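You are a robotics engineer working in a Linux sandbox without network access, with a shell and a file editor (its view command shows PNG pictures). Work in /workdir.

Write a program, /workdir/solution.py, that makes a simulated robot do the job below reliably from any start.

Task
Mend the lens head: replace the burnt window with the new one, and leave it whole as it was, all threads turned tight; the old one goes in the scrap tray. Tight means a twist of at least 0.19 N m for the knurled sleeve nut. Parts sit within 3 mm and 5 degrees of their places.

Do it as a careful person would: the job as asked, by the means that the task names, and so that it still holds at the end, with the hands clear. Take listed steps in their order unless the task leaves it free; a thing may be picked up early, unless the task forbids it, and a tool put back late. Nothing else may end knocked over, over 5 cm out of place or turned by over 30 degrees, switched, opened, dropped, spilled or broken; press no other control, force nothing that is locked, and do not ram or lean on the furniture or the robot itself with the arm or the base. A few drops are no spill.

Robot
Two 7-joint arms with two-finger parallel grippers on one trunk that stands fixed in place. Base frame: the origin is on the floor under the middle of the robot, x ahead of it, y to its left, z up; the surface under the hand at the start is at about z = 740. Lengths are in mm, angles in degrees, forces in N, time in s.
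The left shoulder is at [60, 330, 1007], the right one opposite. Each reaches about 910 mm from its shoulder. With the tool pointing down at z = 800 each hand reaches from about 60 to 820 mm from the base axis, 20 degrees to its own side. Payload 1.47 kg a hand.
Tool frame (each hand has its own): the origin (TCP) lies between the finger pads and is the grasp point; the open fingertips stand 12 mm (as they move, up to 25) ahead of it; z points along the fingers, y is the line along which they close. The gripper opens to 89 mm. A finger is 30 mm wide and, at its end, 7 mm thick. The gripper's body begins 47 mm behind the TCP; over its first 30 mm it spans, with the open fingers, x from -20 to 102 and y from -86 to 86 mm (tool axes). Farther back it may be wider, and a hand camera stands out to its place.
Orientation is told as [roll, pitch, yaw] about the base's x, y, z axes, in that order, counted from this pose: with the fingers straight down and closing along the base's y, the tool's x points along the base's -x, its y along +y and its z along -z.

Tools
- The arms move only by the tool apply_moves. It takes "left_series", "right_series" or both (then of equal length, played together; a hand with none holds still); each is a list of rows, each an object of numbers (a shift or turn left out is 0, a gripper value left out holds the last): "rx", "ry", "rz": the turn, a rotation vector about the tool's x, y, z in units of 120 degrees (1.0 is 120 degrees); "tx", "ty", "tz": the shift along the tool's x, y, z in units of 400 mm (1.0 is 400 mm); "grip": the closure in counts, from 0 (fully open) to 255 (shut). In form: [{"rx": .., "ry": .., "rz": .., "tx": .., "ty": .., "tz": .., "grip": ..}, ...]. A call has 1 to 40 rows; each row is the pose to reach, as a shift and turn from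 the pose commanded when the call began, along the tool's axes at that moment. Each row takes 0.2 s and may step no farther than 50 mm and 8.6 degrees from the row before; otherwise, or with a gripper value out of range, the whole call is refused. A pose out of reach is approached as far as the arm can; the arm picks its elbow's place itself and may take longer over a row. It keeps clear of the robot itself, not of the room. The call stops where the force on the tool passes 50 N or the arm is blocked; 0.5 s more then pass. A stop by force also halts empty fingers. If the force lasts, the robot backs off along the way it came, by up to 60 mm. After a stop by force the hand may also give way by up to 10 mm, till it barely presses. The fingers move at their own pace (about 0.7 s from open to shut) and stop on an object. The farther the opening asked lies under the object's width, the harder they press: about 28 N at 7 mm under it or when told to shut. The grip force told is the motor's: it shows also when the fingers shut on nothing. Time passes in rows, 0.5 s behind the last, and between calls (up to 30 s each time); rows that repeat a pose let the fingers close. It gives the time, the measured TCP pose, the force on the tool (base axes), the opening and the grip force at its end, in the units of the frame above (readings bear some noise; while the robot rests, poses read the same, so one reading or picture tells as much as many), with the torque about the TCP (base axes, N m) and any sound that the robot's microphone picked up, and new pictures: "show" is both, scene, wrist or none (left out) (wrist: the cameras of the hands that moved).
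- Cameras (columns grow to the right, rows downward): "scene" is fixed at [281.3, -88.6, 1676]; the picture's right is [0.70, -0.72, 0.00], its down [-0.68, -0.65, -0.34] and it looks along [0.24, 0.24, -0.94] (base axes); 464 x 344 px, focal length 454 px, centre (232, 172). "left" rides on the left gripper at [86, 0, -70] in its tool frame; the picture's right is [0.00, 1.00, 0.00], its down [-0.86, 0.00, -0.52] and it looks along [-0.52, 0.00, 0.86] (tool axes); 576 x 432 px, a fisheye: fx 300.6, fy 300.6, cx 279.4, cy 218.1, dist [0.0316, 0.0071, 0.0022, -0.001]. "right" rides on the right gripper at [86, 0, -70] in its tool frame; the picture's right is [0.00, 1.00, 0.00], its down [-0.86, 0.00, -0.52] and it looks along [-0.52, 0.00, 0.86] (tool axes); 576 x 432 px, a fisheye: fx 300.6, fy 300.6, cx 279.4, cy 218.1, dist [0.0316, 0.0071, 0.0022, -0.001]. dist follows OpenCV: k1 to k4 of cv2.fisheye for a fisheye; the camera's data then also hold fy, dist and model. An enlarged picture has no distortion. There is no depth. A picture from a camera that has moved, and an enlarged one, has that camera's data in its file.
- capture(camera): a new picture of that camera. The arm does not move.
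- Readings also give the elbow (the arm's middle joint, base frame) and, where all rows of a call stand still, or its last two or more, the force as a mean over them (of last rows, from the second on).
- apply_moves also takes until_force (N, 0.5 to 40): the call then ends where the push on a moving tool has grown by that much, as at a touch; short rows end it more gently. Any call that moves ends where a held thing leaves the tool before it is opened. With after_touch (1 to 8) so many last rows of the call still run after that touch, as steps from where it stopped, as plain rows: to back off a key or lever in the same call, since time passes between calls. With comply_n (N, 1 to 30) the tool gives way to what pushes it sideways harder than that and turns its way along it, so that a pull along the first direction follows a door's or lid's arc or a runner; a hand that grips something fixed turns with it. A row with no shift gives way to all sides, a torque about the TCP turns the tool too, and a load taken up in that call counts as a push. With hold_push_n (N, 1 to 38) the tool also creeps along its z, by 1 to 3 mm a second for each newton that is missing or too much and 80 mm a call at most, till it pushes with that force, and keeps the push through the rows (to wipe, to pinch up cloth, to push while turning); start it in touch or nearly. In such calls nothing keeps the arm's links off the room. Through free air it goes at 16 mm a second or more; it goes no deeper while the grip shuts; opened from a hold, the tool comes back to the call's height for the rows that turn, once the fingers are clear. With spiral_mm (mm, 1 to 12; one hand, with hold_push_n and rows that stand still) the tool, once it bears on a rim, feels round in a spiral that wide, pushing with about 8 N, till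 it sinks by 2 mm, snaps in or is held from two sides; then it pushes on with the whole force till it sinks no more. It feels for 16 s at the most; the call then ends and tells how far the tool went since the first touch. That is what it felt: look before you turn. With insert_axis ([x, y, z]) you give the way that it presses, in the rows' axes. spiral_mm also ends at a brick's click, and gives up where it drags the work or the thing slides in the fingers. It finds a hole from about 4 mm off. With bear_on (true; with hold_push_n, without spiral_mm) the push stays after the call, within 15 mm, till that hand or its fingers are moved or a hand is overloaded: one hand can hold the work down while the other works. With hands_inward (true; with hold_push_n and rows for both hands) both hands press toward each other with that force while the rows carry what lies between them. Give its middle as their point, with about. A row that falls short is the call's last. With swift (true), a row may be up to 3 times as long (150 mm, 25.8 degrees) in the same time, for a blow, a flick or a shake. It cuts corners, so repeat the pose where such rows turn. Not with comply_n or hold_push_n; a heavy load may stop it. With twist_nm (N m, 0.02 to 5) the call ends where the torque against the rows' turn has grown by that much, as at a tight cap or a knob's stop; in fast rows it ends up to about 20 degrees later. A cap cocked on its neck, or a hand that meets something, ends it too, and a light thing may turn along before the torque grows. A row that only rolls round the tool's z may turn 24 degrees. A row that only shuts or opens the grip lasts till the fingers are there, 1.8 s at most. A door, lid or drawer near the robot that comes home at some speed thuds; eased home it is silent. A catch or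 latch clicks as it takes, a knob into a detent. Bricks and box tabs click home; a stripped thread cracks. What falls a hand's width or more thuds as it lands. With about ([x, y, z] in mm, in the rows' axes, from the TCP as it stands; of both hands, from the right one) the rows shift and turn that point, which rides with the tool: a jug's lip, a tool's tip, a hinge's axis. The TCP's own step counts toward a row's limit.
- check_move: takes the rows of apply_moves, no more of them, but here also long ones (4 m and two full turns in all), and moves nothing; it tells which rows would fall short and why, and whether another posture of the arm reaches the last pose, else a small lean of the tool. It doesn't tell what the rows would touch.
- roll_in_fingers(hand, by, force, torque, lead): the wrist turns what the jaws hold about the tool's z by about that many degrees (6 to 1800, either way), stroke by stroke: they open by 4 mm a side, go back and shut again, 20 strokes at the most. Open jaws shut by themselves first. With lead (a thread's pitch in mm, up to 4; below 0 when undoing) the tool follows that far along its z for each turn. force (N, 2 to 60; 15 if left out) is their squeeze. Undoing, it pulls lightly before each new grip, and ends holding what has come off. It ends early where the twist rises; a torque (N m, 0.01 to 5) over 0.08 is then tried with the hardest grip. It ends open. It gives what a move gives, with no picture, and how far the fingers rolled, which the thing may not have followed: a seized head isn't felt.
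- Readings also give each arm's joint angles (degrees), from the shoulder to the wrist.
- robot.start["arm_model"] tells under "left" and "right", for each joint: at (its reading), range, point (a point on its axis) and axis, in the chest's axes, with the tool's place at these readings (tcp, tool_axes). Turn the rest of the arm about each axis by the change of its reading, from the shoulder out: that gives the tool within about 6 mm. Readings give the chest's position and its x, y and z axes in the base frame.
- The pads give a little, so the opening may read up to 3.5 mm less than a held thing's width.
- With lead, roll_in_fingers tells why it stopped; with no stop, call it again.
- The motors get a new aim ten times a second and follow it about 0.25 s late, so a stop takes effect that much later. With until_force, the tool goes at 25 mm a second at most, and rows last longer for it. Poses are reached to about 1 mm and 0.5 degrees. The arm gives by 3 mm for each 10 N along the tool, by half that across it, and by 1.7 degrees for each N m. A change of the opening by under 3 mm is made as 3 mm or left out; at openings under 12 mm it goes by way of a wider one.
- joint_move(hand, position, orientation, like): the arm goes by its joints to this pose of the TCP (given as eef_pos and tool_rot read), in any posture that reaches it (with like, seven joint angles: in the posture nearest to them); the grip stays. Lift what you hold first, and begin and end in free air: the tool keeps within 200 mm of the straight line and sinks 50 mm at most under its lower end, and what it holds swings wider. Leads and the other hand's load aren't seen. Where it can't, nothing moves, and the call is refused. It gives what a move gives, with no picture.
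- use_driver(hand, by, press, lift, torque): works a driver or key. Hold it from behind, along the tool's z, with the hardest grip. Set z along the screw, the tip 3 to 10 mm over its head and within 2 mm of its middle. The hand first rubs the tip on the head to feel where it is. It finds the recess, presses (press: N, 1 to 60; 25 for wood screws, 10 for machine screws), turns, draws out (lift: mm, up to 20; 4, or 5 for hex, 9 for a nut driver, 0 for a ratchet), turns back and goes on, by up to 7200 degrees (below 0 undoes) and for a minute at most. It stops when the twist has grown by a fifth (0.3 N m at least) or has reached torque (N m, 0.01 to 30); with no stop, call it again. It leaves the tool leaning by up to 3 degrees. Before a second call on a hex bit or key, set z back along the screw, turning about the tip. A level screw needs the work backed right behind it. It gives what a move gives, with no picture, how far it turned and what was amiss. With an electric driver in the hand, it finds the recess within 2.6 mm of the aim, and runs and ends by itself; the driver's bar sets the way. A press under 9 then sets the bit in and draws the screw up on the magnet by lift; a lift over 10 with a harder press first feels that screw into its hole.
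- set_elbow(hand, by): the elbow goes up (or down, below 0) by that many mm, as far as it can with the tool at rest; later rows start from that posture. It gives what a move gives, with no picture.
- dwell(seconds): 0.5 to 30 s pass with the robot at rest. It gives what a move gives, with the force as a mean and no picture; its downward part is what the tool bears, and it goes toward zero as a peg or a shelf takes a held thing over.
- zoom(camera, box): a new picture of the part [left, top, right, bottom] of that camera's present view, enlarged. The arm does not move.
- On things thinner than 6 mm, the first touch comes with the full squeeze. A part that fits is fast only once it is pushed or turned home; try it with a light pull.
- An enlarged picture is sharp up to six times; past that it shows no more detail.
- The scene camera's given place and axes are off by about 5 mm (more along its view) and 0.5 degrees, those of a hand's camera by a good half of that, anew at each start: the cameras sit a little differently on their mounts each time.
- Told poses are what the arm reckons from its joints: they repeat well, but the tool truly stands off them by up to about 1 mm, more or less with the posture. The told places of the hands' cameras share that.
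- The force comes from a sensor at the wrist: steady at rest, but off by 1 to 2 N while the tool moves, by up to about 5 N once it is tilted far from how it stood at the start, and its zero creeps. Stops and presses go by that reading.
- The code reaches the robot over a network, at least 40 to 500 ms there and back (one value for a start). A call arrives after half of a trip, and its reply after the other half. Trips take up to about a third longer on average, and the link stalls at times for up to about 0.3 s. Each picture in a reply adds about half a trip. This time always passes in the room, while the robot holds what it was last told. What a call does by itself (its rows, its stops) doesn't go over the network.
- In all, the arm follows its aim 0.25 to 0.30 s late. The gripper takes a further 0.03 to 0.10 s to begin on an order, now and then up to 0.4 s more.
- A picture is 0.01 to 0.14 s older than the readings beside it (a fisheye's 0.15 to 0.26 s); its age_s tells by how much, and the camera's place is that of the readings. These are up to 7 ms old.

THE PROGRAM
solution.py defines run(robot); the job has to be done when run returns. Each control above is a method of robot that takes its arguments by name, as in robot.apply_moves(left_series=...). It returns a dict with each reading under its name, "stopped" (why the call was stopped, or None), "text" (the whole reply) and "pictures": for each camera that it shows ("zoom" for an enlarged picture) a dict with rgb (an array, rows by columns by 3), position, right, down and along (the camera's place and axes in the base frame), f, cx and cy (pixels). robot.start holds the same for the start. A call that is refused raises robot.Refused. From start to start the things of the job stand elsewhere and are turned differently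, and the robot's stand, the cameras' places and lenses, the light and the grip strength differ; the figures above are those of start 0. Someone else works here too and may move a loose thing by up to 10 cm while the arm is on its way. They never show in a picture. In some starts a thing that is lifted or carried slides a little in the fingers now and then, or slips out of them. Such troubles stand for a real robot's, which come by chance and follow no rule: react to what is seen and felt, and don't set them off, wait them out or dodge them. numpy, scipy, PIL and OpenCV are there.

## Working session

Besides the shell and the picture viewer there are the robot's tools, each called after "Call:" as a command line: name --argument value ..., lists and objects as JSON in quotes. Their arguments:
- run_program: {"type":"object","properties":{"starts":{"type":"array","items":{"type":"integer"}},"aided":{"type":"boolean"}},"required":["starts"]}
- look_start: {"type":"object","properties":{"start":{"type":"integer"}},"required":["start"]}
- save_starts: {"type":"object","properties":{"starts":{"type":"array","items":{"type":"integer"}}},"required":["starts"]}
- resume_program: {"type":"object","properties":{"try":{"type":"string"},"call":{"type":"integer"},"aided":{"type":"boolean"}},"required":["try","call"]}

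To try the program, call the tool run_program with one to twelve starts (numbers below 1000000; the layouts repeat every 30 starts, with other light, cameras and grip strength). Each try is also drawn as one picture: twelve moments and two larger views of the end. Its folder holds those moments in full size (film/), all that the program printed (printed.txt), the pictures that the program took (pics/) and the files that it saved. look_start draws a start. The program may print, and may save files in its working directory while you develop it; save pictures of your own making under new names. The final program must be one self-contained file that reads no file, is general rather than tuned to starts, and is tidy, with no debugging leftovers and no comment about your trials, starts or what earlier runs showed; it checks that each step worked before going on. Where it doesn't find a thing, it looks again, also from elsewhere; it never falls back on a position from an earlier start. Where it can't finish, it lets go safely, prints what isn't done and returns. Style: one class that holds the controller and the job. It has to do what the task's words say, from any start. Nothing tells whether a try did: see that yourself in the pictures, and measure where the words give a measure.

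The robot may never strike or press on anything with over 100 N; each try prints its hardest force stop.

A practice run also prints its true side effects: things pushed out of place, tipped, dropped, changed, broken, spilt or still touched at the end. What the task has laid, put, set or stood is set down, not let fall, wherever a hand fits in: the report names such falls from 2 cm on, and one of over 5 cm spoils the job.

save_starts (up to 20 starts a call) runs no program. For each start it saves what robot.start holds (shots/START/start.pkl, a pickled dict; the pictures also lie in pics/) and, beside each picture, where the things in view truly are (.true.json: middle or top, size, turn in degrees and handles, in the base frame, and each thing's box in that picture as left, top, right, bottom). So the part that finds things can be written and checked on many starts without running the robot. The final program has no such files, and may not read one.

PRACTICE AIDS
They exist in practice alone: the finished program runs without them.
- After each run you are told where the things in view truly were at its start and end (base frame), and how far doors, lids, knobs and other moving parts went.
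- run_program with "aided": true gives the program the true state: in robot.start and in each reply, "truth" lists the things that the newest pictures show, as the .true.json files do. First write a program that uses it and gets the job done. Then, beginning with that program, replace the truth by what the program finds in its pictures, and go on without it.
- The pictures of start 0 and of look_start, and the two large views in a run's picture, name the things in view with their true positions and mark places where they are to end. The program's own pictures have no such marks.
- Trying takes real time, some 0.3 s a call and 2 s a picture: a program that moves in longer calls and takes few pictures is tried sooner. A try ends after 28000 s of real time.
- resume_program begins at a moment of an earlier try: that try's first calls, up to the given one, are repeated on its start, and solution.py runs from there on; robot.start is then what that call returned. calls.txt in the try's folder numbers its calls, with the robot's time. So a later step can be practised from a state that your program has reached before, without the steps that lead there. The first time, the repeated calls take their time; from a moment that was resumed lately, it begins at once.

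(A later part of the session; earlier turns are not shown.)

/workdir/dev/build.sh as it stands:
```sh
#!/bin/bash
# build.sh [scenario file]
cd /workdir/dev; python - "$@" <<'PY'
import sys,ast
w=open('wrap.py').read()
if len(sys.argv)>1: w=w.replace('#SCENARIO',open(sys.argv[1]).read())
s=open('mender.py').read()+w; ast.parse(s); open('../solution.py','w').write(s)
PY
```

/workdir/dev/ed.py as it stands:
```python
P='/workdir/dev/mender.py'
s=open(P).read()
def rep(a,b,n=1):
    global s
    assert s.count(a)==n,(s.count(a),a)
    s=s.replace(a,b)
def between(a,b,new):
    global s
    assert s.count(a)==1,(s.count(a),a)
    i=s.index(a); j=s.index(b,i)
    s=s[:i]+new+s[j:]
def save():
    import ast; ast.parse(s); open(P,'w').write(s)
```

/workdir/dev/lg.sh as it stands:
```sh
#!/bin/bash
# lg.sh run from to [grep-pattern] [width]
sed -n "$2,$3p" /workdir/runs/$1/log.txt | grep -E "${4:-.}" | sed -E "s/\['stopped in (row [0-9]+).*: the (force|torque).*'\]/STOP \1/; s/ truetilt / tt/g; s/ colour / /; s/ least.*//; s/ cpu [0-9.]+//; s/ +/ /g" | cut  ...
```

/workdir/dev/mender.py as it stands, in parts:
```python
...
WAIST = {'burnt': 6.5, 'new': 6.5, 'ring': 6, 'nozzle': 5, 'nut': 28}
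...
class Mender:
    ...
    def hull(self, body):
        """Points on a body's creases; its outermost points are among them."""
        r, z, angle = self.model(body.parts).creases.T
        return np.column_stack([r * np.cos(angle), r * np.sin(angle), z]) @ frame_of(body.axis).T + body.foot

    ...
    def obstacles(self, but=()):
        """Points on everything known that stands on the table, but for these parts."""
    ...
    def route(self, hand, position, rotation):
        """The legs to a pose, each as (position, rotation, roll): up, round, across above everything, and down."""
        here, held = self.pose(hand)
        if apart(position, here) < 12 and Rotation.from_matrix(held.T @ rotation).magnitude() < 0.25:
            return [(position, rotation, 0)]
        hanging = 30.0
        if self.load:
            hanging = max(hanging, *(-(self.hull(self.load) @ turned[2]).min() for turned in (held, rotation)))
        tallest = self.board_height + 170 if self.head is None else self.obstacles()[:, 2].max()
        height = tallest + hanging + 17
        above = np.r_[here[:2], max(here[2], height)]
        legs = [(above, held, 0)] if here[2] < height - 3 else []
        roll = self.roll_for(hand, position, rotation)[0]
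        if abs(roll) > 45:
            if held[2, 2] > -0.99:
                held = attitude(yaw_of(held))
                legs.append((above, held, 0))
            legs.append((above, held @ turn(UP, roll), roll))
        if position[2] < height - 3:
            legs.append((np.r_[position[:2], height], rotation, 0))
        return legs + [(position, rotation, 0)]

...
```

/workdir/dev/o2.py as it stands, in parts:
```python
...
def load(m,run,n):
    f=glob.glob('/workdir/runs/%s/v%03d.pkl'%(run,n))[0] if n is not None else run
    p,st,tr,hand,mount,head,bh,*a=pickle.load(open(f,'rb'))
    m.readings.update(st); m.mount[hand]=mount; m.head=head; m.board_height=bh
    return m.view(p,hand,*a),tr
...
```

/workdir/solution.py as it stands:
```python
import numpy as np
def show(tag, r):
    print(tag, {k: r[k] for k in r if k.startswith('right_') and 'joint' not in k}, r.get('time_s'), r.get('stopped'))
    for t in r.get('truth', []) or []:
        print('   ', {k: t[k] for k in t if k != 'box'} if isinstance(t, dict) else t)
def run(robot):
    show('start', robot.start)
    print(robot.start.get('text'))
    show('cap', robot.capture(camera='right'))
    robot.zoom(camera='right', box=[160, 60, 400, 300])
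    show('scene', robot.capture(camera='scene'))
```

Call:
resume_program --try "037_start439" --call 55 --aided true

```text
start 439: the program ran to its end; ended at 120 s after 3 calls; force stops 0; side effects: lh nut is still touched; picture: runs/041_start439/film.png
truly, at the start (base frame, mm): new window middle [418.0, -367.0, 761.0], turned 93.0 degrees; copper nozzle middle [417.0, -70.0, 868.0], turned -90.0 degrees; knurled sleeve nut middle [417.0, -70.0, 840.0], turned -90.0 degrees; scrap tray top [427.0, 175.0, 756.0], turned -90.0 degrees; scrap tray middle [427.0, 175.0, 766.0], turned -90.0 degrees; lens head middle [417.0, -70.0, 791.0], turned -90.0 degrees; teal kit board middle [382.0, -70.0, 746.0], turned -90.0 degrees; blue t-shirt middle [594.0, -571.0, 786.0], its own corners (two of the hem, then the upper outer ends) [[636.0, -473.0, 742.0], [618.0, -505.0, 741.0], [554.0, -474.0, 771.0], [568.0, -475.0, 744.0]], the middle of its top edge [572.0, -629.0, 819.0], 12% lying open; lens head leaflet middle [696.0, -98.0, 873.0], turned -98.0 degrees
truly, at the end (base frame, mm): new window middle [418.0, -367.0, 761.0], turned 93.0 degrees; air ring middle [417.0, -70.0, 847.0], turned -90.0 degrees; copper nozzle middle [417.0, -70.0, 868.0], turned -90.0 degrees; knurled sleeve nut middle [417.0, -70.0, 911.0], turned -35.0 degrees; burnt window middle [417.0, -70.0, 834.0], turned -90.0 degrees; scrap tray top [427.0, 175.0, 756.0], turned -90.0 degrees; lens head middle [417.0, -70.0, 791.0], turned -90.0 degrees; teal kit board middle [382.0, -70.0, 746.0], turned -90.0 degrees; lens head leaflet middle [696.0, -98.0, 873.0], turned -98.0 degrees; scrap tray middle [427.0, 175.0, 766.0], turned -90.0 degrees
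8.0], 'size': [41.0, 41.0, 36.0], 'yaw': -90.0, 'tilt': 0, 'foot_top_z': [850.0, 886.0]}
    {'name': 'knurled sleeve nut', 'centre': [417.0, -70.0, 911.0], 'size': [54.0, 54.0, 51.0], 'yaw': -35.0, 'tilt': 0, 'foot_top_z': [886.0, 937.0]}
    {'name': 'burnt window', 'centre': [417.0, -70.0, 834.0], 'size': [41.0, 41.0, 19.0], 'yaw': -90.0, 'tilt': 0, 'foot_top_z': [825.0, 844.0]}
    {'name': 'scrap tray', 'top': [427.0, 175.0, 756.0], 'size': [96.0, 86.0], 'yaw': -90.0}
    {'name': 'lens head', 'centre': [417.0, -70.0, 791.0], 'size': [130.0, 100.0, 79.0], 'yaw': -90.0, 'tilt': 0, 'foot_top_z': [752.0, 831.0]}
    {'name': 'teal kit board', 'centre': [382.0, -70.0, 746.0], 'size': [640.0, 235.0, 12.0], 'yaw': -90.0, 'tilt': 0, 'foot_top_z': [740.0, 752.0]}
    {'name': 'lens head leaflet', 'centre': [696.0, -98.0, 873.0], 'size': [420.0, 193.0, 265.0], 'yaw': -98.0, 'tilt': 0, 'foot_top_z': [740.0, 1005.0]}
    {'name': 'scrap tray', 'centre': [427.0, 175.0, 766.0], 'size': [110.0, 100.0, 28.0], 'yaw': -90.0, 'tilt': 0, 'foot_top_z': [752.0, 780.0]}
scene {} None None
    {'name': 'new window', 'centre': [418.0, -367.0, 761.0], 'size': [41.0, 41.0, 19.0], 'yaw': 93.0, 'tilt': 0, 'foot_top_z': [752.0, 771.0]}
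    {'name': 'air ring', 'centre': [417.0, -70.0, 847.0], 'size': [41.0, 41.0, 18.0], 'yaw': -90.0, 'tilt': 0, 'foot_top_z': [838.0, 856.0]}
    {'name': 'copper nozzle', 'centre': [417.0, -70.0, 868.0], 'size': [41.0, 41.0, 36.0], 'yaw': -90.0, 'tilt': 0, 'foot_top_z': [850.0, 886.0]}
    {'name': 'knurled sleeve nut', 'centre': [417.0, -70.0, 911.0], 'size': [54.0, 54.0, 51.0], 'yaw': -35.0, 'tilt': 0, 'foot_top_z': [886.0, 937.0]}
    {'name': 'burnt window', 'centre': [417.0, -70.0, 834.0], 'size': [41.0, 41.0, 19.0], 'yaw': -90.0, 'tilt': 0, 'foot_top_z': [825.0, 844.0]}
    {'name': 'scrap tray', 'top': [427.0, 175.0, 756.0], 'size': [96.0, 86.0], 'yaw': -90.0}
    {'name': 'lens head', 'centre': [417.0, -70.0, 791.0], 'size': [130.0, 100.0, 79.0], 'yaw': -90.0, 'tilt': 0, 'foot_top_z': [752.0, 831.0]}
    {'name': 'teal kit board', 'centre': [382.0, -70.0, 746.0], 'size': [640.0, 235.0, 12.0], 'yaw': -90.0, 'tilt': 0, 'foot_top_z': [740.0, 752.0]}
    {'name': 'lens head leaflet', 'centre': [696.0, -98.0, 873.0], 'size': [420.0, 193.0, 265.0], 'yaw': -98.0, 'tilt': 0, 'foot_top_z': [740.0, 1005.0]}
    {'name': 'scrap tray', 'centre': [427.0, 175.0, 766.0], 'size': [110.0, 100.0, 28.0], 'yaw': -90.0, 'tilt': 0, 'foot_top_z': [752.0, 780.0]}
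```

Call:
resume_program --try "037_start439" --call 56 --aided true

```text
start 439: the program ran to its end; ended at 123 s after 3 calls; force stops 0; side effects: lh nut is still touched; picture: runs/042_start439/film.png
truly, at the start (base frame, mm): new window middle [418.0, -367.0, 761.0], turned 93.0 degrees; copper nozzle middle [417.0, -70.0, 868.0], turned -90.0 degrees; knurled sleeve nut middle [417.0, -70.0, 840.0], turned -90.0 degrees; scrap tray top [427.0, 175.0, 756.0], turned -90.0 degrees; scrap tray middle [427.0, 175.0, 766.0], turned -90.0 degrees; lens head middle [417.0, -70.0, 791.0], turned -90.0 degrees; teal kit board middle [382.0, -70.0, 746.0], turned -90.0 degrees; blue t-shirt middle [594.0, -571.0, 786.0], its own corners (two of the hem, then the upper outer ends) [[636.0, -473.0, 742.0], [618.0, -505.0, 741.0], [554.0, -474.0, 771.0], [568.0, -475.0, 744.0]], the middle of its top edge [572.0, -629.0, 819.0], 12% lying open; lens head leaflet middle [696.0, -98.0, 873.0], turned -98.0 degrees
truly, at the end (base frame, mm): new window middle [418.0, -367.0, 761.0], turned 93.0 degrees; air ring middle [112.0, -168.0, 55.0], turned -129.0 degrees; copper nozzle middle [325.0, -74.0, 767.0], turned -86.0 degrees; knurled sleeve nut middle [302.0, -69.0, 911.0], turned -75.0 degrees; burnt window middle [417.0, -70.0, 834.0], turned -90.0 degrees; scrap tray top [427.0, 175.0, 756.0], turned -90.0 degrees; lens head middle [417.0, -70.0, 791.0], turned -90.0 degrees; teal kit board middle [382.0, -70.0, 746.0], turned -90.0 degrees; scrap tray middle [427.0, 175.0, 766.0], turned -90.0 degrees; lens head leaflet middle [696.0, -98.0, 873.0], turned -98.0 degrees
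 'size': [41.0, 41.0, 18.0], 'yaw': 49.0, 'tilt': 131, 'foot_top_z': [35.0, 90.0]}
    {'name': 'copper nozzle', 'centre': [325.0, -74.0, 767.0], 'size': [41.0, 41.0, 36.0], 'yaw': -86.0, 'tilt': 117, 'foot_top_z': [740.0, 793.0]}
    {'name': 'knurled sleeve nut', 'centre': [302.0, -69.0, 911.0], 'size': [54.0, 54.0, 51.0], 'yaw': -75.0, 'tilt': 9, 'foot_top_z': [880.0, 942.0]}
    {'name': 'scrap tray', 'top': [427.0, 175.0, 756.0], 'size': [96.0, 86.0], 'yaw': -90.0}
    {'name': 'lens head', 'centre': [417.0, -70.0, 791.0], 'size': [130.0, 100.0, 79.0], 'yaw': -90.0, 'tilt': 0, 'foot_top_z': [752.0, 831.0]}
    {'name': 'teal kit board', 'centre': [382.0, -70.0, 746.0], 'size': [640.0, 235.0, 12.0], 'yaw': -90.0, 'tilt': 0, 'foot_top_z': [740.0, 752.0]}
    {'name': 'scrap tray', 'centre': [427.0, 175.0, 766.0], 'size': [110.0, 100.0, 28.0], 'yaw': -90.0, 'tilt': 0, 'foot_top_z': [752.0, 780.0]}
    {'name': 'lens head leaflet', 'centre': [696.0, -98.0, 873.0], 'size': [420.0, 193.0, 265.0], 'yaw': -98.0, 'tilt': 0, 'foot_top_z': [740.0, 1005.0]}
scene {} None None
    {'name': 'new window', 'centre': [418.0, -367.0, 761.0], 'size': [41.0, 41.0, 19.0], 'yaw': 93.0, 'tilt': 0, 'foot_top_z': [752.0, 771.0]}
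    {'name': 'air ring', 'centre': [112.0, -168.0, 55.0], 'size': [41.0, 41.0, 18.0], 'yaw': -129.0, 'tilt': 180, 'foot_top_z': [46.0, 64.0]}
    {'name': 'copper nozzle', 'centre': [325.0, -74.0, 767.0], 'size': [41.0, 41.0, 36.0], 'yaw': -86.0, 'tilt': 117, 'foot_top_z': [740.0, 793.0]}
    {'name': 'knurled sleeve nut', 'centre': [302.0, -69.0, 911.0], 'size': [54.0, 54.0, 51.0], 'yaw': -75.0, 'tilt': 9, 'foot_top_z': [880.0, 942.0]}
    {'name': 'burnt window', 'centre': [417.0, -70.0, 834.0], 'size': [41.0, 41.0, 19.0], 'yaw': -90.0, 'tilt': 0, 'foot_top_z': [825.0, 844.0]}
    {'name': 'scrap tray', 'top': [427.0, 175.0, 756.0], 'size': [96.0, 86.0], 'yaw': -90.0}
    {'name': 'lens head', 'centre': [417.0, -70.0, 791.0], 'size': [130.0, 100.0, 79.0], 'yaw': -90.0, 'tilt': 0, 'foot_top_z': [752.0, 831.0]}
    {'name': 'teal kit board', 'centre': [382.0, -70.0, 746.0], 'size': [640.0, 235.0, 12.0], 'yaw': -90.0, 'tilt': 0, 'foot_top_z': [740.0, 752.0]}
    {'name': 'scrap tray', 'centre': [427.0, 175.0, 766.0], 'size': [110.0, 100.0, 28.0], 'yaw': -90.0, 'tilt': 0, 'foot_top_z': [752.0, 780.0]}
    {'name': 'lens head leaflet', 'centre': [696.0, -98.0, 873.0], 'size': [420.0, 193.0, 265.0], 'yaw': -98.0, 'tilt': 0, 'foot_top_z': [740.0, 1005.0]}
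```

```bash
cd /workdir; cp dev/mender.py solution.py; for r in 040 039 038 041 042; do echo == $r; grep -E "^start" runs/${r}_start439/printed.txt | cut -c1-500; done; cat dev/wrap.py | head -150
```

```text
== 040
start {'right_eef_pos': [417.0, -69.4, 857.6], 'right_tool_rot': [0.0, 0.1, 10.4], 'right_ft_force': [0.3, -0.3, -0.1], 'right_ft_torque': [0.02, -0.02, 0.01], 'right_finger_gap': 52.8, 'right_finger_force': 22.2, 'right_elbow': [129.1, -303.1, 1295.2]} 108.9 None
== 039
start {'right_eef_pos': [416.8, -69.8, 874.7], 'right_tool_rot': [0.1, 0.1, 10.3], 'right_ft_force': [0.5, 0.2, -0.3], 'right_ft_torque': [0.0, 0.06, 0.01], 'right_finger_gap': 52.4, 'right_finger_force': 20.9, 'right_elbow': [116.1, -301.1, 1298.2]} 111.5 stopped in row 9 (right hand): the force on the tool changed by as much as was asked; the commanded pose now lies on the row's line, as far along as the tool got
== 038
start {'right_eef_pos': [417.2, -69.5, 934.7], 'right_tool_rot': [0.1, 0.1, 10.3], 'right_ft_force': [0.1, -0.2, -1.3], 'right_ft_torque': [0.04, 0.0, 0.0], 'right_finger_gap': 52.4, 'right_finger_force': 20.9, 'right_elbow': [81.1, -296.1, 1302.2]} 116.6 None
== 041
start {'right_eef_pos': [416.9, -69.6, 939.7], 'right_tool_rot': [0.1, 0.1, 10.3], 'right_ft_force': [0.2, 0.0, -1.3], 'right_ft_torque': [0.01, 0.03, 0.01], 'right_finger_gap': 52.4, 'right_finger_force': 20.9, 'right_elbow': [78.1, -296.1, 1302.2]} 118.5 None
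== 042
start {'right_eef_pos': [300.3, -68.7, 939.1], 'right_tool_rot': [0.0, -0.2, -30.0], 'right_ft_force': [0.5, 0.3, -1.2], 'right_ft_torque': [-0.05, 0.07, 0.0], 'right_finger_gap': 52.0, 'right_finger_force': 20.9, 'right_elbow': [-53.9, -285.1, 1278.2]} 120.8 None


# ======================= dev harness (not part of the final program) =======================
import pickle as _pk, time as _tm, traceback as _tb, builtins as _bi
from PIL import Image as _Im
np.set_printoptions(precision=1, suppress=True, linewidth=220)
_TN = {'burnt': 'burnt window', 'new': 'new window', 'ring': 'air ring', 'nozzle': 'copper nozzle', 'nut': 'knurled sleeve nut', 'body': 'lens head'}
_L = open('log.txt', 'w'); _S = Record(truth={}, prev={}, n=0, depth=0, m=None, calls=0)
def _log(*a): _bi.print('  ' * _S.depth + ' '.join(str(x) for x in a), file=_L); _L.flush()
def print(*a): _log('PRINT', *a); _bi.print(' '.join(str(x) for x in a)[:110])
def _fmt(v):
    if isinstance(v, Record) and hasattr(v, 'parts'):
        s = '<%s %s tilt %.1f hd %.0f m %.2f' % ('+'.join(v.parts), v.foot, angle_between(v.axis, UP), heading(v.axis), v.match)
        t = _S.truth.get(_TN.get(v.parts[0]))
        if t and v.match and 'foot_top_z' in t:
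            c = _S.m.centre(_S.m.body(v.parts[:1], v.foot, v.axis)); e = c - t['centre']
            e[2] = v.foot[2] - t['foot_top_z'][0] if (t.get('tilt') or 0) < 3 else e[2]
            s += ' err %s truetilt %s' % (e, t.get('tilt'))
        return s + '>'
    if isinstance(v, Record) and hasattr(v, 'picture'): return 'view%d' % getattr(v, 'n', -1)
    if isinstance(v, Record) and hasattr(v, 'final_pitch'): return 'grasp(yaw %.0f pitch %.0f->%.0f end %s depth %d open %.0f cost %.0f)' % (wrap(yaw_of(v.rotation)), np.degrees(np.arctan2(v.rotation[2, 0], -v.rotation[2, 2])), v.final_pitch, v.endwise, v.depth, v.opening, v.cost)
    if isinstance(v, np.ndarray) and v.shape == (3, 3): return 'R(yaw %.0f pitch %.1f)' % (wrap(yaw_of(v)), np.degrees(np.arctan2(v[2, 0], -v[2, 2])))
    if isinstance(v, (list, tuple)): return '(' + ', '.join(_fmt(x) for x in v[:5]) + (' ..' if len(v) > 5 else '') + ')'
    if isinstance(v, float): return '%.1f' % v
    return str(v)
def _note_truth(r):
    ch = []
    for t in r.get('truth') or []:
        if 'centre' not in t or any(a in t['name'] for a in ('shirt',)): continue
        n = t['name']; _S.truth[n] = t; v = (np.array(t['centre']), t.get('tilt') or 0)
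        if n in _S.prev and (abs(v[0] - _S.prev[n][0]).max() > 1.5 or abs(v[1] - _S.prev[n][1]) > 1.5):
            ch.append('%s %s t%s' % (n.split()[-1] if 'window' not in n else n.split()[0], v[0].astype(int), v[1])); _S.prev[n] = v
        _S.prev.setdefault(n, v)
    return '; '.join(ch)
class Dev(Mender):
    def call(self, control, **a):
        _S.calls += 1
        try: r = super().call(control, **a)
        except self.robot.Refused as e: _log('REFUSED', control, e); raise
        ch = _note_truth(r)
        if control == 'apply_moves':
            h = 'left' if 'left_series' in a else 'right'; s = self.readings; rows = a[h + '_series']
            ex = [l[:300 if "spiral_mm" in a else 90] for l in r['text'].split('\n') if not l.startswith(('time_s', 'left_', 'right_', 'chest')) and 'joints allow' not in l]
            _log('#%d %.1f' % (_S.calls, s['time_s']), h[0], len(rows), 'g%s' % rows[0]['grip'] if 'grip' in rows[0] else '', s[h + '_eef_pos'], s[h + '_tool_rot'], 'F', s[h + '_ft_force'], 'Tz', s[h + '_ft_torque'][2], 'gap', s[h + '_finger_gap'], 'J7', s[h + '_joint angles'][6], 'el', int(s[h + '_elbow'][2]), ex or '', ch)
        elif control in ('joint_move', 'set_elbow'): _log('#%d' % _S.calls, control, a, r[a['hand'] + '_joint angles'], ch)
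        elif ch: _log('truth:', ch)
        return r
    def reaches(self, *a):
        _S.calls += 1; return super().reaches(*a)
    def view(self, picture, hand, *a):
        v = super().view(picture, hand, *a); _S.n += 1; v.n = _S.n
        if SAVE: _pk.dump((picture, {k: x for k, x in self.readings.items() if k.startswith(('left', 'right', 'time'))}, dict(_S.truth), hand, self.mount[hand].copy(), self.head, self.board_height, *a), open('v%03d.pkl' % _S.n, 'wb'))
        return v
    def recognise(self, view, guesses, reach, depth, lean=0.0, cover=(), least=GOOD_MATCH):
        body = self.best_fit(view, guesses, reach, depth, lean, cover); col = self.right_colours(view, body, cover)
        _log('recognise', _fmt(view), _fmt(body), 'colour', col, 'least %.2f' % least)
        return body if body.match > least and col else None
def _trace(name, brief=False):
    f = getattr(Dev, name)
    def g(self, *a, **k):
        if not brief: _log('>', name, _fmt(a))
        _S.depth += 1; t0 = _tm.process_time()
        try: r = f(self, *a, **k)
        finally: _S.depth -= 1
        if r is not None or brief: _log('<', name, _fmt(a) if brief else '', '=', _fmt(r), 'cpu %.1f' % (_tm.process_time() - t0))
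        if name == 'calibrate': _log('mount', self.mount, 'head', self.head, 'true', _S.truth.get('lens head', {}).get('centre'))
        if name in ('inspect', 'take_stock'): _log('stack', self.stack, 'askew', self.askew, 'head', self.head, 'loose', _fmt(list(self.loose.values())), 'plate', self.plate)
        if name == 'map_tray': _log('tray', self.tray, _S.truth.get('scrap tray', {}).get('centre'))
        if name == 'check_load': _log('load', self.load.foot, np.degrees(self.load.axis[:2]))
        return r
    setattr(Dev, name, g)
for _n in 'make_room find_head calibrate feel_height inspect survey spot take_stock behold check_load line_up close_in draw_off pick set_down let_go park put_by unscrew screw_tight scrap fit_on lower_onto_head empty_hand retire finish identify'.split(): _trace(_n)
for _n in 'circle_head uppermost sweep plan_grasp free_place likely_places map_tray reaches'.split(): _trace(_n, True)
SAVE = True
def hooks(m): pass
#SCENARIO
def run(robot):
    _note_truth(robot.start); m = _S.m = Dev(robot); hooks(m)
    try: m.run()
    except Exception: _log(_tb.format_exc()); _bi.print('CRASH', _tb.format_exc()[-400:])
    _log('END', m.readings['time_s'], 'cpu', _tm.process_time(), {k: (v['centre'], v.get('tilt'), v.get('yaw')) for k, v in _S.truth.items()})
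```

```bash
cd /workdir/dev; python - <<'EOF'
from ed import *
rep('''        """The legs to a pose, each as (position, rotation, roll): up, round, across above everything, and down."""
''','''        """The legs to a pose, each as (position, rotation, roll): up, round, across above everything, and down.

        A load is carried so high that it clears everything even if it slides to the very fingertips.
        """
''')
rep('''        hanging = 30.0
        if self.load:
            hanging = max(hanging, *(-(self.hull(self.load) @ turned[2]).min() for turned in (held, rotation)))
        tallest = self.board_height + 170 if self.head is None else self.obstacles()[:, 2].max()
        height = tallest + hanging + 17
''','''        headroom = 47.0
        if self.load:
            hanging = max(-(self.hull(self.load) @ turned[2]).min() for turned in (held, rotation))
            headroom = max(headroom, hanging + WAIST[self.load.parts[0]] + 14)
        height = headroom + (self.board_height + 170 if self.head is None else self.obstacles()[:, 2].max())
''')
save()
EOF
cd /workdir; dev/build.sh
```

```text
(no output)
```

Call:
run_program --starts '[439,108,109,150,159,161,162,193,194,195,196,197]' --aided true

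```text
start 439: the program ran to its end; ended at 483 s after 262 calls; force stops 0; side effects: none; picture: runs/043_start439/film.png
truly, at the start (base frame, mm): new window middle [418.0, -367.0, 761.0], turned 93.0 degrees; copper nozzle middle [417.0, -70.0, 868.0], turned -90.0 degrees; knurled sleeve nut middle [417.0, -70.0, 840.0], turned -90.0 degrees; scrap tray top [427.0, 175.0, 756.0], turned -90.0 degrees; scrap tray middle [427.0, 175.0, 766.0], turned -90.0 degrees; lens head middle [417.0, -70.0, 791.0], turned -90.0 degrees; teal kit board middle [382.0, -70.0, 746.0], turned -90.0 degrees; blue t-shirt middle [594.0, -571.0, 786.0], its own corners (two of the hem, then the upper outer ends) [[636.0, -473.0, 742.0], [618.0, -505.0, 741.0], [554.0, -474.0, 771.0], [568.0, -475.0, 744.0]], the middle of its top edge [572.0, -629.0, 819.0], 12% lying open; lens head leaflet middle [696.0, -98.0, 873.0], turned -98.0 degrees
truly, at the end (base frame, mm): copper nozzle middle [417.0, -69.0, 868.0], turned -120.0 degrees; knurled sleeve nut middle [417.0, -70.0, 840.0], turned -83.0 degrees; burnt window middle [428.0, 174.0, 765.0], turned -89.0 degrees; scrap tray top [427.0, 175.0, 756.0], turned -90.0 degrees; scrap tray middle [427.0, 175.0, 766.0], turned -90.0 degrees; blue t-shirt middle [594.0, -571.0, 786.0], its own corners (two of the hem, then the upper outer ends) [[636.0, -473.0, 742.0], [618.0, -505.0, 741.0], [554.0, -474.0, 771.0], [568.0, -475.0, 744.0]], the middle of its top edge [572.0, -629.0, 819.0], 12% lying open; lens head middle [417.0, -70.0, 791.0], turned -90.0 degrees; teal kit board middle [382.0, -70.0, 746.0], turned -90.0 degrees
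Taking stock again: the right hand was stopped: stopped in row 4 (right hand): the held thing left the tool; t
The lens head is mended.

start 108: the program ran to its end; ended at 344 s after 230 calls; force stops 0; side effects: none; picture: runs/043_start108/film.png
truly, at the start (base frame, mm): new window middle [398.0, -198.0, 761.0], turned -174.0 degrees; copper nozzle middle [417.0, 30.0, 868.0], turned -90.0 degrees; knurled sleeve nut middle [417.0, 30.0, 840.0], turned -90.0 degrees; scrap tray top [427.0, 275.0, 756.0], turned -90.0 degrees; lens head leaflet middle [632.0, -5.0, 873.0], turned -91.0 degrees; lens head middle [417.0, 30.0, 791.0], turned -90.0 degrees; teal kit board middle [382.0, 30.0, 746.0], turned -90.0 degrees; scrap tray middle [427.0, 275.0, 766.0], turned -90.0 degrees
truly, at the end (base frame, mm): copper nozzle middle [417.0, 30.0, 868.0], turned -120.0 degrees; knurled sleeve nut middle [417.0, 30.0, 840.0], turned -69.0 degrees; burnt window middle [427.0, 272.0, 765.0], turned -89.0 degrees; scrap tray top [427.0, 275.0, 756.0], turned -90.0 degrees; scrap tray middle [427.0, 275.0, 766.0], turned -90.0 degrees; blue t-shirt middle [593.0, -471.0, 786.0], its own corners (two of the hem, then the upper outer ends) [[636.0, -373.0, 742.0], [617.0, -405.0, 741.0], [553.0, -374.0, 771.0], [567.0, -375.0, 744.0]], the middle of its top edge [572.0, -530.0, 819.0], 12% lying open
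The lens head is mended.

start 109: the program ran to its end; ended at 381 s after 236 calls; force stops 0; side effects: none; picture: runs/043_start109/film.png
truly, at the start (base frame, mm): new window middle [418.0, -367.0, 761.0], turned 93.0 degrees; copper nozzle middle [417.0, -70.0, 868.0], turned -90.0 degrees; knurled sleeve nut middle [417.0, -70.0, 840.0], turned -90.0 degrees; scrap tray top [427.0, 175.0, 756.0], turned -90.0 degrees; lens head middle [417.0, -70.0, 791.0], turned -90.0 degrees; scrap tray middle [427.0, 175.0, 766.0], turned -90.0 degrees; teal kit board middle [382.0, -70.0, 746.0], turned -90.0 degrees
truly, at the end (base frame, mm): copper nozzle middle [416.0, -71.0, 868.0], turned -91.0 degrees; knurled sleeve nut middle [416.0, -70.0, 840.0], turned -71.0 degrees; burnt window middle [428.0, 174.0, 765.0], turned -101.0 degrees; scrap tray top [427.0, 175.0, 756.0], turned -90.0 degrees; scrap tray middle [427.0, 175.0, 766.0], turned -90.0 degrees; lens head middle [416.0, -70.0, 791.0], turned -90.0 degrees; blue t-shirt middle [594.0, -571.0, 786.0], its own corners (two of the hem, then the upper outer ends) [[636.0, -473.0, 742.0], [618.0, -505.0, 741.0], [554.0, -474.0, 771.0], [568.0, -475.0, 744.0]], the middle of its top edge [572.0, -629.0, 819.0], 12% lying open; teal kit board middle [382.0, -70.0, 746.0], turned -90.0 degrees
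The lens head is mended.

start 150: the program ran to its end; ended at 439 s after 281 calls; force stops 0; side effects: none; picture: runs/043_start150/film.png
truly, at the start (base frame, mm): new window middle [574.0, -103.0, 761.0], turned -99.0 degrees; copper nozzle middle [517.0, 30.0, 868.0], turned -90.0 degrees; knurled sleeve nut middle [517.0, 30.0, 840.0], turned -90.0 degrees; scrap tray top [527.0, 275.0, 756.0], turned -90.0 degrees; scrap tray middle [527.0, 275.0, 766.0], turned -90.0 degrees; lens head middle [517.0, 30.0, 791.0], turned -90.0 degrees; teal kit board middle [482.0, 30.0, 746.0], turned -90.0 degrees
truly, at the end (base frame, mm): copper nozzle middle [518.0, 30.0, 868.0], turned -91.0 degrees; knurled sleeve nut middle [517.0, 30.0, 840.0], turned -54.0 degrees; burnt window middle [527.0, 276.0, 765.0], turned -87.0 degrees; scrap tray top [527.0, 275.0, 756.0], turned -90.0 degrees; scrap tray middle [527.0, 275.0, 766.0], turned -90.0 degrees
Taking stock again: the left hand was stopped: stopped in row 2 (left hand): the held thing left the tool; the
Taking stock again: the right hand was stopped: stopped in row 6 (right hand): the held thing left the tool; t
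The lens head is mended.

start 159: the program ran to its end; ended at 454 s after 287 calls; force stops 0; side effects: none; picture: runs/043_start159/film.png
truly, at the start (base frame, mm): new window middle [508.0, -240.0, 761.0], turned -125.0 degrees; copper nozzle middle [567.0, -20.0, 868.0], turned -90.0 degrees; knurled sleeve nut middle [567.0, -20.0, 840.0], turned -90.0 degrees; scrap tray top [577.0, 225.0, 756.0], turned -90.0 degrees; scrap tray middle [577.0, 225.0, 766.0], turned -90.0 degrees; lens head middle [567.0, -20.0, 791.0], turned -90.0 degrees; teal kit board middle [532.0, -20.0, 746.0], turned -90.0 degrees
truly, at the end (base frame, mm): copper nozzle middle [566.0, -21.0, 868.0], turned -89.0 degrees; knurled sleeve nut middle [566.0, -20.0, 840.0], turned -68.0 degrees; burnt window middle [577.0, 225.0, 765.0], turned -85.0 degrees; scrap tray top [577.0, 225.0, 756.0], turned -90.0 degrees; scrap tray middle [577.0, 225.0, 766.0], turned -90.0 degrees
Taking stock again: the left hand was stopped: stopped in row 9 (left hand): the held thing left the tool; the
The lens head is mended.

start 161: the program ran to its end; ended at 438 s after 307 calls; force stops 0; side effects: lh air on the floor; picture: runs/043_start161/film.png
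truly, at the start (base frame, mm): new window middle [487.0, -205.0, 761.0], turned 18.0 degrees; copper nozzle middle [517.0, -70.0, 868.0], turned -90.0 degrees; knurled sleeve nut middle [517.0, -70.0, 840.0], turned -90.0 degrees; scrap tray top [527.0, 175.0, 756.0], turned -90.0 degrees; scrap tray middle [527.0, 175.0, 766.0], turned -90.0 degrees; lens head middle [517.0, -70.0, 791.0], turned -90.0 degrees; teal kit board middle [482.0, -70.0, 746.0], turned -90.0 degrees; lens head leaflet middle [754.0, -50.0, 873.0], turned -80.0 degrees
truly, at the end (base frame, mm): new window middle [515.0, -71.0, 834.0], turned 15.0 degrees; copper nozzle middle [406.0, -172.0, 770.0], turned -89.0 degrees; knurled sleeve nut middle [410.0, -71.0, 777.0], turned -45.0 degrees; burnt window middle [528.0, 174.0, 765.0], turned -100.0 degrees; scrap tray top [527.0, 175.0, 756.0], turned -90.0 degrees; scrap tray middle [527.0, 175.0, 766.0], turned -90.0 degrees
Taking stock again: the right hand was stopped: stopped in row 6 (right hand): the held thing left the tool; t
Taking stock again: the air ring is not to be found
Taking stock again: the air ring is not to be found
Taking stock again: the air ring is not to be found
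Taking stock again: the air ring is not to be found
Not done: the head is not whole; the sleeve nut is not tightened on the new window

start 162: the program ran to its end; ended at 445 s after 236 calls; force stops 0; side effects: none; picture: runs/043_start162/film.png
truly, at the start (base frame, mm): new window middle [506.0, -263.0, 761.0], turned -161.0 degrees; copper nozzle middle [567.0, -20.0, 868.0], turned -90.0 degrees; knurled sleeve nut middle [567.0, -20.0, 840.0], turned -90.0 degrees; scrap tray top [577.0, 225.0, 756.0], turned -90.0 degrees; lens head middle [567.0, -20.0, 791.0], turned -90.0 degrees; teal kit board middle [532.0, -20.0, 746.0], turned -90.0 degrees; scrap tray middle [577.0, 225.0, 766.0], turned -90.0 degrees
truly, at the end (base frame, mm): copper nozzle middle [567.0, -20.0, 868.0], turned -90.0 degrees; knurled sleeve nut middle [566.0, -20.0, 840.0], turned -38.0 degrees; burnt window middle [579.0, 222.0, 765.0], turned -89.0 degrees; scrap tray top [577.0, 225.0, 756.0], turned -90.0 degrees; scrap tray middle [577.0, 225.0, 766.0], turned -90.0 degrees
The lens head is mended.

start 193: the program ran to its end; ended at 408 s after 227 calls; force stops 0; side effects: none; picture: runs/043_start193/film.png
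truly, at the start (base frame, mm): new window middle [435.0, -159.0, 761.0], turned -77.0 degrees; copper nozzle middle [517.0, -20.0, 868.0], turned -90.0 degrees; knurled sleeve nut middle [517.0, -20.0, 840.0], turned -90.0 degrees; scrap tray top [527.0, 225.0, 756.0], turned -90.0 degrees; scrap tray middle [527.0, 225.0, 766.0], turned -90.0 degrees; lens head middle [517.0, -20.0, 791.0], turned -90.0 degrees; teal kit board middle [482.0, -20.0, 746.0], turned -90.0 degrees; lens head leaflet middle [766.0, 3.0, 873.0], turned -97.0 degrees
truly, at the end (base frame, mm): air ring middle [517.0, -20.0, 847.0], turned -100.0 degrees; copper nozzle middle [517.0, -20.0, 868.0], turned -100.0 degrees; knurled sleeve nut middle [517.0, -20.0, 840.0], turned -53.0 degrees; burnt window middle [527.0, 224.0, 765.0], turned -90.0 degrees; scrap tray top [527.0, 225.0, 756.0], turned -90.0 degrees; scrap tray middle [527.0, 225.0, 766.0], turned -90.0 degrees
The lens head is mended.

start 194: the program ran to its end; ended at 372 s after 234 calls; force stops 0; side effects: none; picture: runs/043_start194/film.png
truly, at the start (base frame, mm): new window middle [412.0, -381.0, 761.0], turned -46.0 degrees; copper nozzle middle [467.0, -120.0, 868.0], turned -90.0 degrees; knurled sleeve nut middle [467.0, -120.0, 840.0], turned -90.0 degrees; scrap tray top [477.0, 125.0, 756.0], turned -90.0 degrees; scrap tray middle [477.0, 125.0, 766.0], turned -90.0 degrees; lens head middle [467.0, -120.0, 791.0], turned -90.0 degrees; teal kit board middle [432.0, -120.0, 746.0], turned -90.0 degrees; lens head leaflet middle [754.0, -105.0, 873.0], turned -84.0 degrees
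truly, at the end (base frame, mm): air ring middle [468.0, -120.0, 847.0], turned -108.0 degrees; copper nozzle middle [467.0, -121.0, 868.0], turned -108.0 degrees; knurled sleeve nut middle [467.0, -120.0, 840.0], turned -51.0 degrees; burnt window middle [478.0, 125.0, 765.0], turned -90.0 degrees; scrap tray top [477.0, 125.0, 756.0], turned -90.0 degrees; lens head middle [467.0, -120.0, 791.0], turned -90.0 degrees; scrap tray middle [477.0, 125.0, 766.0], turned -90.0 degrees; teal kit board middle [432.0, -120.0, 746.0], turned -90.0 degrees
The lens head is mended.

start 195: the program ran to its end; ended at 400 s after 231 calls; force stops 0; side effects: none; picture: runs/043_start195/film.png
truly, at the start (base frame, mm): new window middle [491.0, -226.0, 761.0], turned 12.0 degrees; copper nozzle middle [517.0, -20.0, 868.0], turned -90.0 degrees; knurled sleeve nut middle [517.0, -20.0, 840.0], turned -90.0 degrees; scrap tray top [527.0, 225.0, 756.0], turned -90.0 degrees; lens head middle [517.0, -20.0, 791.0], turned -90.0 degrees; teal kit board middle [482.0, -20.0, 746.0], turned -90.0 degrees; scrap tray middle [527.0, 225.0, 766.0], turned -90.0 degrees
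truly, at the end (base frame, mm): copper nozzle middle [517.0, -20.0, 868.0], turned -109.0 degrees; knurled sleeve nut middle [517.0, -20.0, 840.0], turned -39.0 degrees; burnt window middle [528.0, 225.0, 765.0], turned -90.0 degrees; scrap tray top [527.0, 225.0, 756.0], turned -90.0 degrees; scrap tray middle [527.0, 225.0, 766.0], turned -90.0 degrees
The lens head is mended.

start 196: the program ran to its end; ended at 423 s after 236 calls; force stops 0; side effects: none; picture: runs/043_start196/film.png
truly, at the start (base frame, mm): new window middle [522.0, -188.0, 761.0], turned -95.0 degrees; copper nozzle middle [517.0, -70.0, 868.0], turned -90.0 degrees; knurled sleeve nut middle [517.0, -70.0, 840.0], turned -90.0 degrees; scrap tray top [527.0, 175.0, 756.0], turned -90.0 degrees; scrap tray middle [527.0, 175.0, 766.0], turned -90.0 degrees; lens head middle [517.0, -70.0, 791.0], turned -90.0 degrees; teal kit board middle [482.0, -70.0, 746.0], turned -90.0 degrees
truly, at the end (base frame, mm): copper nozzle middle [517.0, -70.0, 868.0], turned -108.0 degrees; knurled sleeve nut middle [517.0, -70.0, 840.0], turned -39.0 degrees; burnt window middle [528.0, 173.0, 765.0], turned -91.0 degrees; scrap tray top [527.0, 175.0, 756.0], turned -90.0 degrees; scrap tray middle [527.0, 175.0, 766.0], turned -90.0 degrees
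The lens head is mended.

start 197: the program ran to its end; ended at 428 s after 255 calls; force stops 0; side effects: none; picture: runs/043_start197/film.png
truly, at the start (base frame, mm): new window middle [449.0, -155.0, 761.0], turned 99.0 degrees; copper nozzle middle [467.0, 80.0, 868.0], turned -90.0 degrees; knurled sleeve nut middle [467.0, 80.0, 840.0], turned -90.0 degrees; scrap tray top [477.0, 325.0, 756.0], turned -90.0 degrees; lens head middle [467.0, 80.0, 791.0], turned -90.0 degrees; teal kit board middle [432.0, 80.0, 746.0], turned -90.0 degrees; scrap tray middle [477.0, 325.0, 766.0], turned -90.0 degrees
truly, at the end (base frame, mm): copper nozzle middle [467.0, 79.0, 868.0], turned -90.0 degrees; knurled sleeve nut middle [467.0, 80.0, 840.0], turned -66.0 degrees; burnt window middle [478.0, 326.0, 765.0], turned -90.0 degrees; scrap tray top [477.0, 325.0, 756.0], turned -90.0 degrees; scrap tray middle [477.0, 325.0, 766.0], turned -90.0 degrees; blue t-shirt middle [643.0, -421.0, 786.0], its own corners (two of the hem, then the upper outer ends) [[686.0, -323.0, 742.0], [667.0, -355.0, 741.0], [603.0, -324.0, 771.0], [617.0, -325.0, 744.0]], the middle of its top edge [622.0, -480.0, 819.0], 12% lying open; lens head middle [467.0, 80.0, 791.0], turned -90.0 degrees; teal kit board middle [432.0, 80.0, 746.0], turned -90.0 degrees
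Taking stock again: the right hand was stopped: stopped in row 4 (right hand): the held thing left the tool; t
Taking stock again: the sleeve nut is not where it was
The lens head is mended.
```

```bash
cd /workdir; cp dev/mender.py solution.py; n=$(grep -n "PRINT" runs/043_start161/log.txt | head -1 | cut -d: -f1); sh dev/lg.sh 043_start161 $((n-45)) $((n+25)) . 230
```

```text
 > let_go (right)
 #146 221.3 r 1 g98 [513.3, -70.3, 851.9] [0.0, -0.2, -30.7] F [0.2, 0.4, 0.1] Tz 0.01 gap 55.3 J7 -95.1 el 1238 
 #147 222.7 r 4 [512.7, -71.6, 883.2] [0.1, -0.2, -30.7] F [0.2, 0.3, 0.1] Tz 0.0 gap 55.3 J7 -96.9 el 1247 
 > inspect (right)
 #148 223.9 r 3 [517.3, -68.5, 946.8] [-0.2, 0.3, -29.9] F [0.5, 0.3, 0.0] Tz 0.01 gap 55.3 J7 -101.5 el 1259 
 recognise view35 <body [515.4 -69.9 749.2] tilt 0.0 hd -166 m 0.97 err [-0.6 1.1 -2.8] tt0> True
 recognise view35 <nut [513.1 -68.5 811.5] tilt 0.1 hd 153 m 0.28 err [103.1 2.5 59.5] tt0> False
 recognise view35 <nut [510.1 -68. 813.9] tilt 13.2 hd 130 m 0.54 err [96.3 7.4 61.9] tt0> False
 recognise view35 <nozzle [511.3 -66.7 847.8] tilt 0.0 hd -1 m 0.33 err [101.3 102.3 83.8] tt0> False
 recognise view35 <nozzle [513. -69.3 830.9] tilt 12.0 hd 118 m 0.62 err [101.3 103. 66.9] tt0> False
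 recognise view35 <ring [514. -69.4 831. ] tilt 0.1 hd -146 m 0.66 err [104. 99.6 79. ] tt0> False
 recognise view35 <ring [514.1 -69.4 825.9] tilt 0.4 hd -77 m 0.82 err [104.1 99.5 73.9] tt0> False
 recognise view35 <new [514.2 -69.6 824.8] tilt 0.2 hd 178 m 0.87 err [-0.8 1.4 -0.2] tt0> True
 recognise view35 <new [514.3 -69.5 824.8] tilt 0.5 hd -150 m 0.87 err [-0.8 1.4 -0.2] tt0> True
 < uppermost (view35) = <new [514.2 -69.6 824.8] tilt 0.2 hd 178 m 0.87 err [-0.8 1.4 -0.2] tt0>
 stack ('body', 'neck', 'new') askew None head [514.6 -69.4 752.2] loose (<nut [408.9 -69.4 752.2] tilt 0.3 hd 157 m 0.78 err [-1.2 1.7 0.2] tt0>, <ring+nozzle [ 408.8 -167.8 752. ] tilt 0.3 hd 178 m 0.90 err [-1.3 1.2 -0. ] tt0>,
> fit_on (ring)
 > make_room (<ring+nozzle [ 408.8 -167.8 752. ] tilt 0.3 hd 178 m 0.90 err [-1.3 1.2 -0. ] tt0>)
 < reaches (right, [ 408.7 -167.8 779.2], R(yaw -30 pitch 0.0)) = True
 < plan_grasp (right, <ring+nozzle [ 408.8 -167.8 752. ] tilt 0.3 hd 178 m 0.90 err [-1.3 1.2 -0. ] tt0>) = grasp(yaw -30 pitch 0->0 end False depth 12 open 57 cost 4)
 < reaches (right, [ 408.7 -167.8 779.2], R(yaw -30 pitch 0.0)) = True
 < plan_grasp (right, <ring+nozzle [ 408.8 -167.8 752. ] tilt 0.3 hd 178 m 0.90 err [-1.3 1.2 -0. ] tt0>) = grasp(yaw -30 pitch 0->0 end False depth 12 open 57 cost 4)
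 < make_room = right
 > pick (right, <ring+nozzle [ 408.8 -167.8 752. ] tilt 0.3 hd 178 m 0.90 err [-1.3 1.2 -0. ] tt0>)
 > line_up (right, <ring+nozzle [ 408.8 -167.8 752. ] tilt 0.3 hd 178 m 0.90 err [-1.3 1.2 -0. ] tt0>)
 < reaches (right, [ 408.7 -167.8 779.2], R(yaw -30 pitch 0.0)) = True
 < plan_grasp (right, <ring+nozzle [ 408.8 -167.8 752. ] tilt 0.3 hd 178 m 0.90 err [-1.3 1.2 -0. ] tt0>) = grasp(yaw -30 pitch 0->0 end False depth 12 open 57 cost 4)
 #153 230.6 r 5 [409.3, -167.4, 891.0] [0.0, -0.1, -30.0] F [0.3, 0.5, -0.4] Tz 0.01 gap 55.3 J7 -103.1 el 1282 
 #154 231.8 r 3 [408.5, -168.5, 837.3] [-0.1, -0.1, -30.1] F [0.5, 0.3, 0.0] Tz 0.01 gap 55.3 J7 -105.8 el 1290 
 > behold (right, <ring+nozzle [ 408.8 -167.8 752. ] tilt 0.3 hd 178 m 0.90 err [-1.3 1.2 -0. ] tt0>, ())
 recognise view36 <ring+nozzle [ 408.9 -167.7 752. ] tilt 0.4 hd -172 m 0.90 err [-1.2 1.3 0. ] tt0> True
 < behold = <ring+nozzle [ 408.9 -167.7 752. ] tilt 0.4 hd -172 m 0.90 err [-1.2 1.3 0. ] tt0>
 > behold (right, <ring+nozzle [ 408.9 -167.7 752. ] tilt 0.4 hd -172 m 0.90 err [-1.2 1.3 0. ] tt0>, ())
 recognise view37 <ring+nozzle [ 408.9 -167.7 751.9] tilt 0.4 hd -179 m 0.90 err [-1.2 1.3 -0.1] tt0> True
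 < behold = <ring+nozzle [ 408.9 -167.7 752. ] tilt 0.4 hd -179 m 0.90 err [-1.2 1.3 -0. ] tt0>
 < line_up = (grasp(yaw -30 pitch 0->0 end False depth 12 open 57 cost 4), <ring+nozzle [ 408.9 -167.7 752. ] tilt 0.4 hd -179 m 0.90 err [-1.2 1.3 -0. ] tt0>)
 > close_in (right, <ring+nozzle [ 408.9 -167.7 752. ] tilt 0.4 hd -179 m 0.90 err [-1.2 1.3 -0. ] tt0>, grasp(yaw -30 pitch 0->0 end False depth 12 open 57 cost 4))
 #157 235.6 r 13 [409.0, -167.4, 779.3] [0.0, -0.1, -30.0] F [0.5, 0.0, -0.2] Tz 0.01 gap 55.3 J7 -101.8 el 1281 
 #158 237.1 r 1 g255 [408.8, -167.7, 779.4] [-0.1, -0.1, -30.1] F [0.4, 0.3, -0.1] Tz 0.01 gap 40.8 J7 -101.8 el 1280 
 > draw_off (right, <ring+nozzle [ 408.9 -167.7 752. ] tilt 0.4 hd -179 m 0.90 err [-1.2 1.3 -0. ] tt0>)
 #159 238.5 r 4 [408.7, -167.6, 787.2] [-0.2, -0.1, -30.1] F [0.2, 0.1, -1.6] Tz 0.01 gap 40.8 J7 -103.5 el 1284 ring [ 410 -169 769] t0; nozzle [ 410 -169 790] t0
 < draw_off = True
 < pick = grasp(yaw -30 pitch 0->0 end False depth 12 open 57 cost 4)
 > lower_onto_head (right)
 #160 240.5 r 6 [409.3, -168.1, 892.1] [-0.1, -0.1, -30.1] F [0.3, 0.3, -0.2] Tz 0.0 gap 0.0 J7 -104.5 el 1285 ['heard: thud', 'stopped in row 6 (right hand): the held thing left the tool; the commanded pose is now the'] ring [ 29
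PRINT Taking stock again: the right hand was stopped: stopped in row 6 (right hand): the held thing left the tool; the commanded pose is now the measured one
> empty_hand ()
 truth: ring [-460 -489 21] t93
 #162 243.0 r 1 g212 [409.3, -168.1, 892.1] [-0.1, -0.1, -30.0] F [0.2, 0.4, 0.0] Tz 0.01 gap 14.8 J7 -104.6 el 1285 ring [-728 -259 21] t90
 #163 244.4 r 4 [409.2, -168.3, 951.7] [-0.1, -0.1, -30.0] F [0.4, 0.4, -0.3] Tz 0.01 gap 14.8 J7 -103.7 el 1279 ring [-1057 39 21] t90
 #164 245.6 r 1 g54 [409.3, -168.3, 951.8] [-0.1, -0.1, -30.1] F [0.4, 0.4, -0.3] Tz 0.01 gap 70.0 J7 -103.7 el 1279 ring [-1300 267 21] t90
> retire (left)
 #165 246.6 l 2 [330.2, 380.1, 1061.6] [-0.1, -0.1, 50.2] F [0.0, -0.5, 0.0] Tz 0.01 gap 55.9 J7 -112.0 el 1227 ring [-1472 435 21] t90
> retire (right)
 #166 248.6 r 7 [330.1, -379.4, 1062.1] [-0.1, 0.0, -49.9] F [0.4, 0.2, -0.2] Tz 0.01 gap 70.0 J7 -101.5 el 1193 ring [-1746 710 21] t90
> take_stock ()
 > inspect (right)
 #167 251.6 r 11 [515.7, -69.7, 947.8] [0.1, 0.0, -59.9] F [0.7, 0.4, 0.1] Tz 0.02 gap 70.0 J7 -102.9 el 1274 ring [-1985 959 21] t90
 recognise view38 <body [516.5 -69.9 749. ] tilt 0.0 hd 64 m 0.77 err [ 0.5 1.1 -3. ] tt0> True
 recognise view38 <nut [514.3 -68.3 809.6] tilt 0.0 hd 105 m 0.27 err [104.3 2.7 57.6] tt0> False
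 recognise view38 <nut [516.8 -66.2 803.9] tilt 11.4 hd 143 m 0.55 err [102.8 7.8 51.9] tt0> False
 recognise view38 <nozzle [514.2 -67.6 842.5] tilt 0.0 hd -9 m 0.50 err [108.2 104.4 90.5] tt0> False
 recognise view38 <nozzle [517. -71. 832.3] tilt 17.6 hd 136 m 0.64 err [107.1 104.8 80.3] tt0> False
 > identify (view38, nozzle, [516. -69. 873.8], 852.2, ())
 recognise view38 <nozzle [514.9 -68.7 828.1] tilt 0.2 hd 11 m 0.57 err [108.9 103.3 76.1] tt0> False
 recognise view38 <nozzle [513.9 -65.4 842. ] tilt 124.2 hd -64 m 0.78 err [114.4 93.2 90. ] tt0> False
 recognise view38 <ring [514.8 -68.7 831.2] tilt 0.0 hd -134 m 0.64 err [ 2499.8 -1027.7 819.2] tt90> False
 recognise view38 <ring [518.6 -73.4 825.9] tilt 21.2 hd 130 m 0.84 err [ 2501.5 -1029.9 813.3] tt90> False
 > identify (view38, ring, [516. -69. 851.], 840.2, ())
 recognise view38 <ring [515.1 -69. 825.7] tilt 0.4 hd -135 m 0.78 err [ 2500. -1028.1 813.7] tt90> False
 recognise view38 <ring [513.4 -64.7 840.2] tilt 107.2 hd -62 m 0.62 err [ 2502.4 -1031.3 816.5] tt90> False
```

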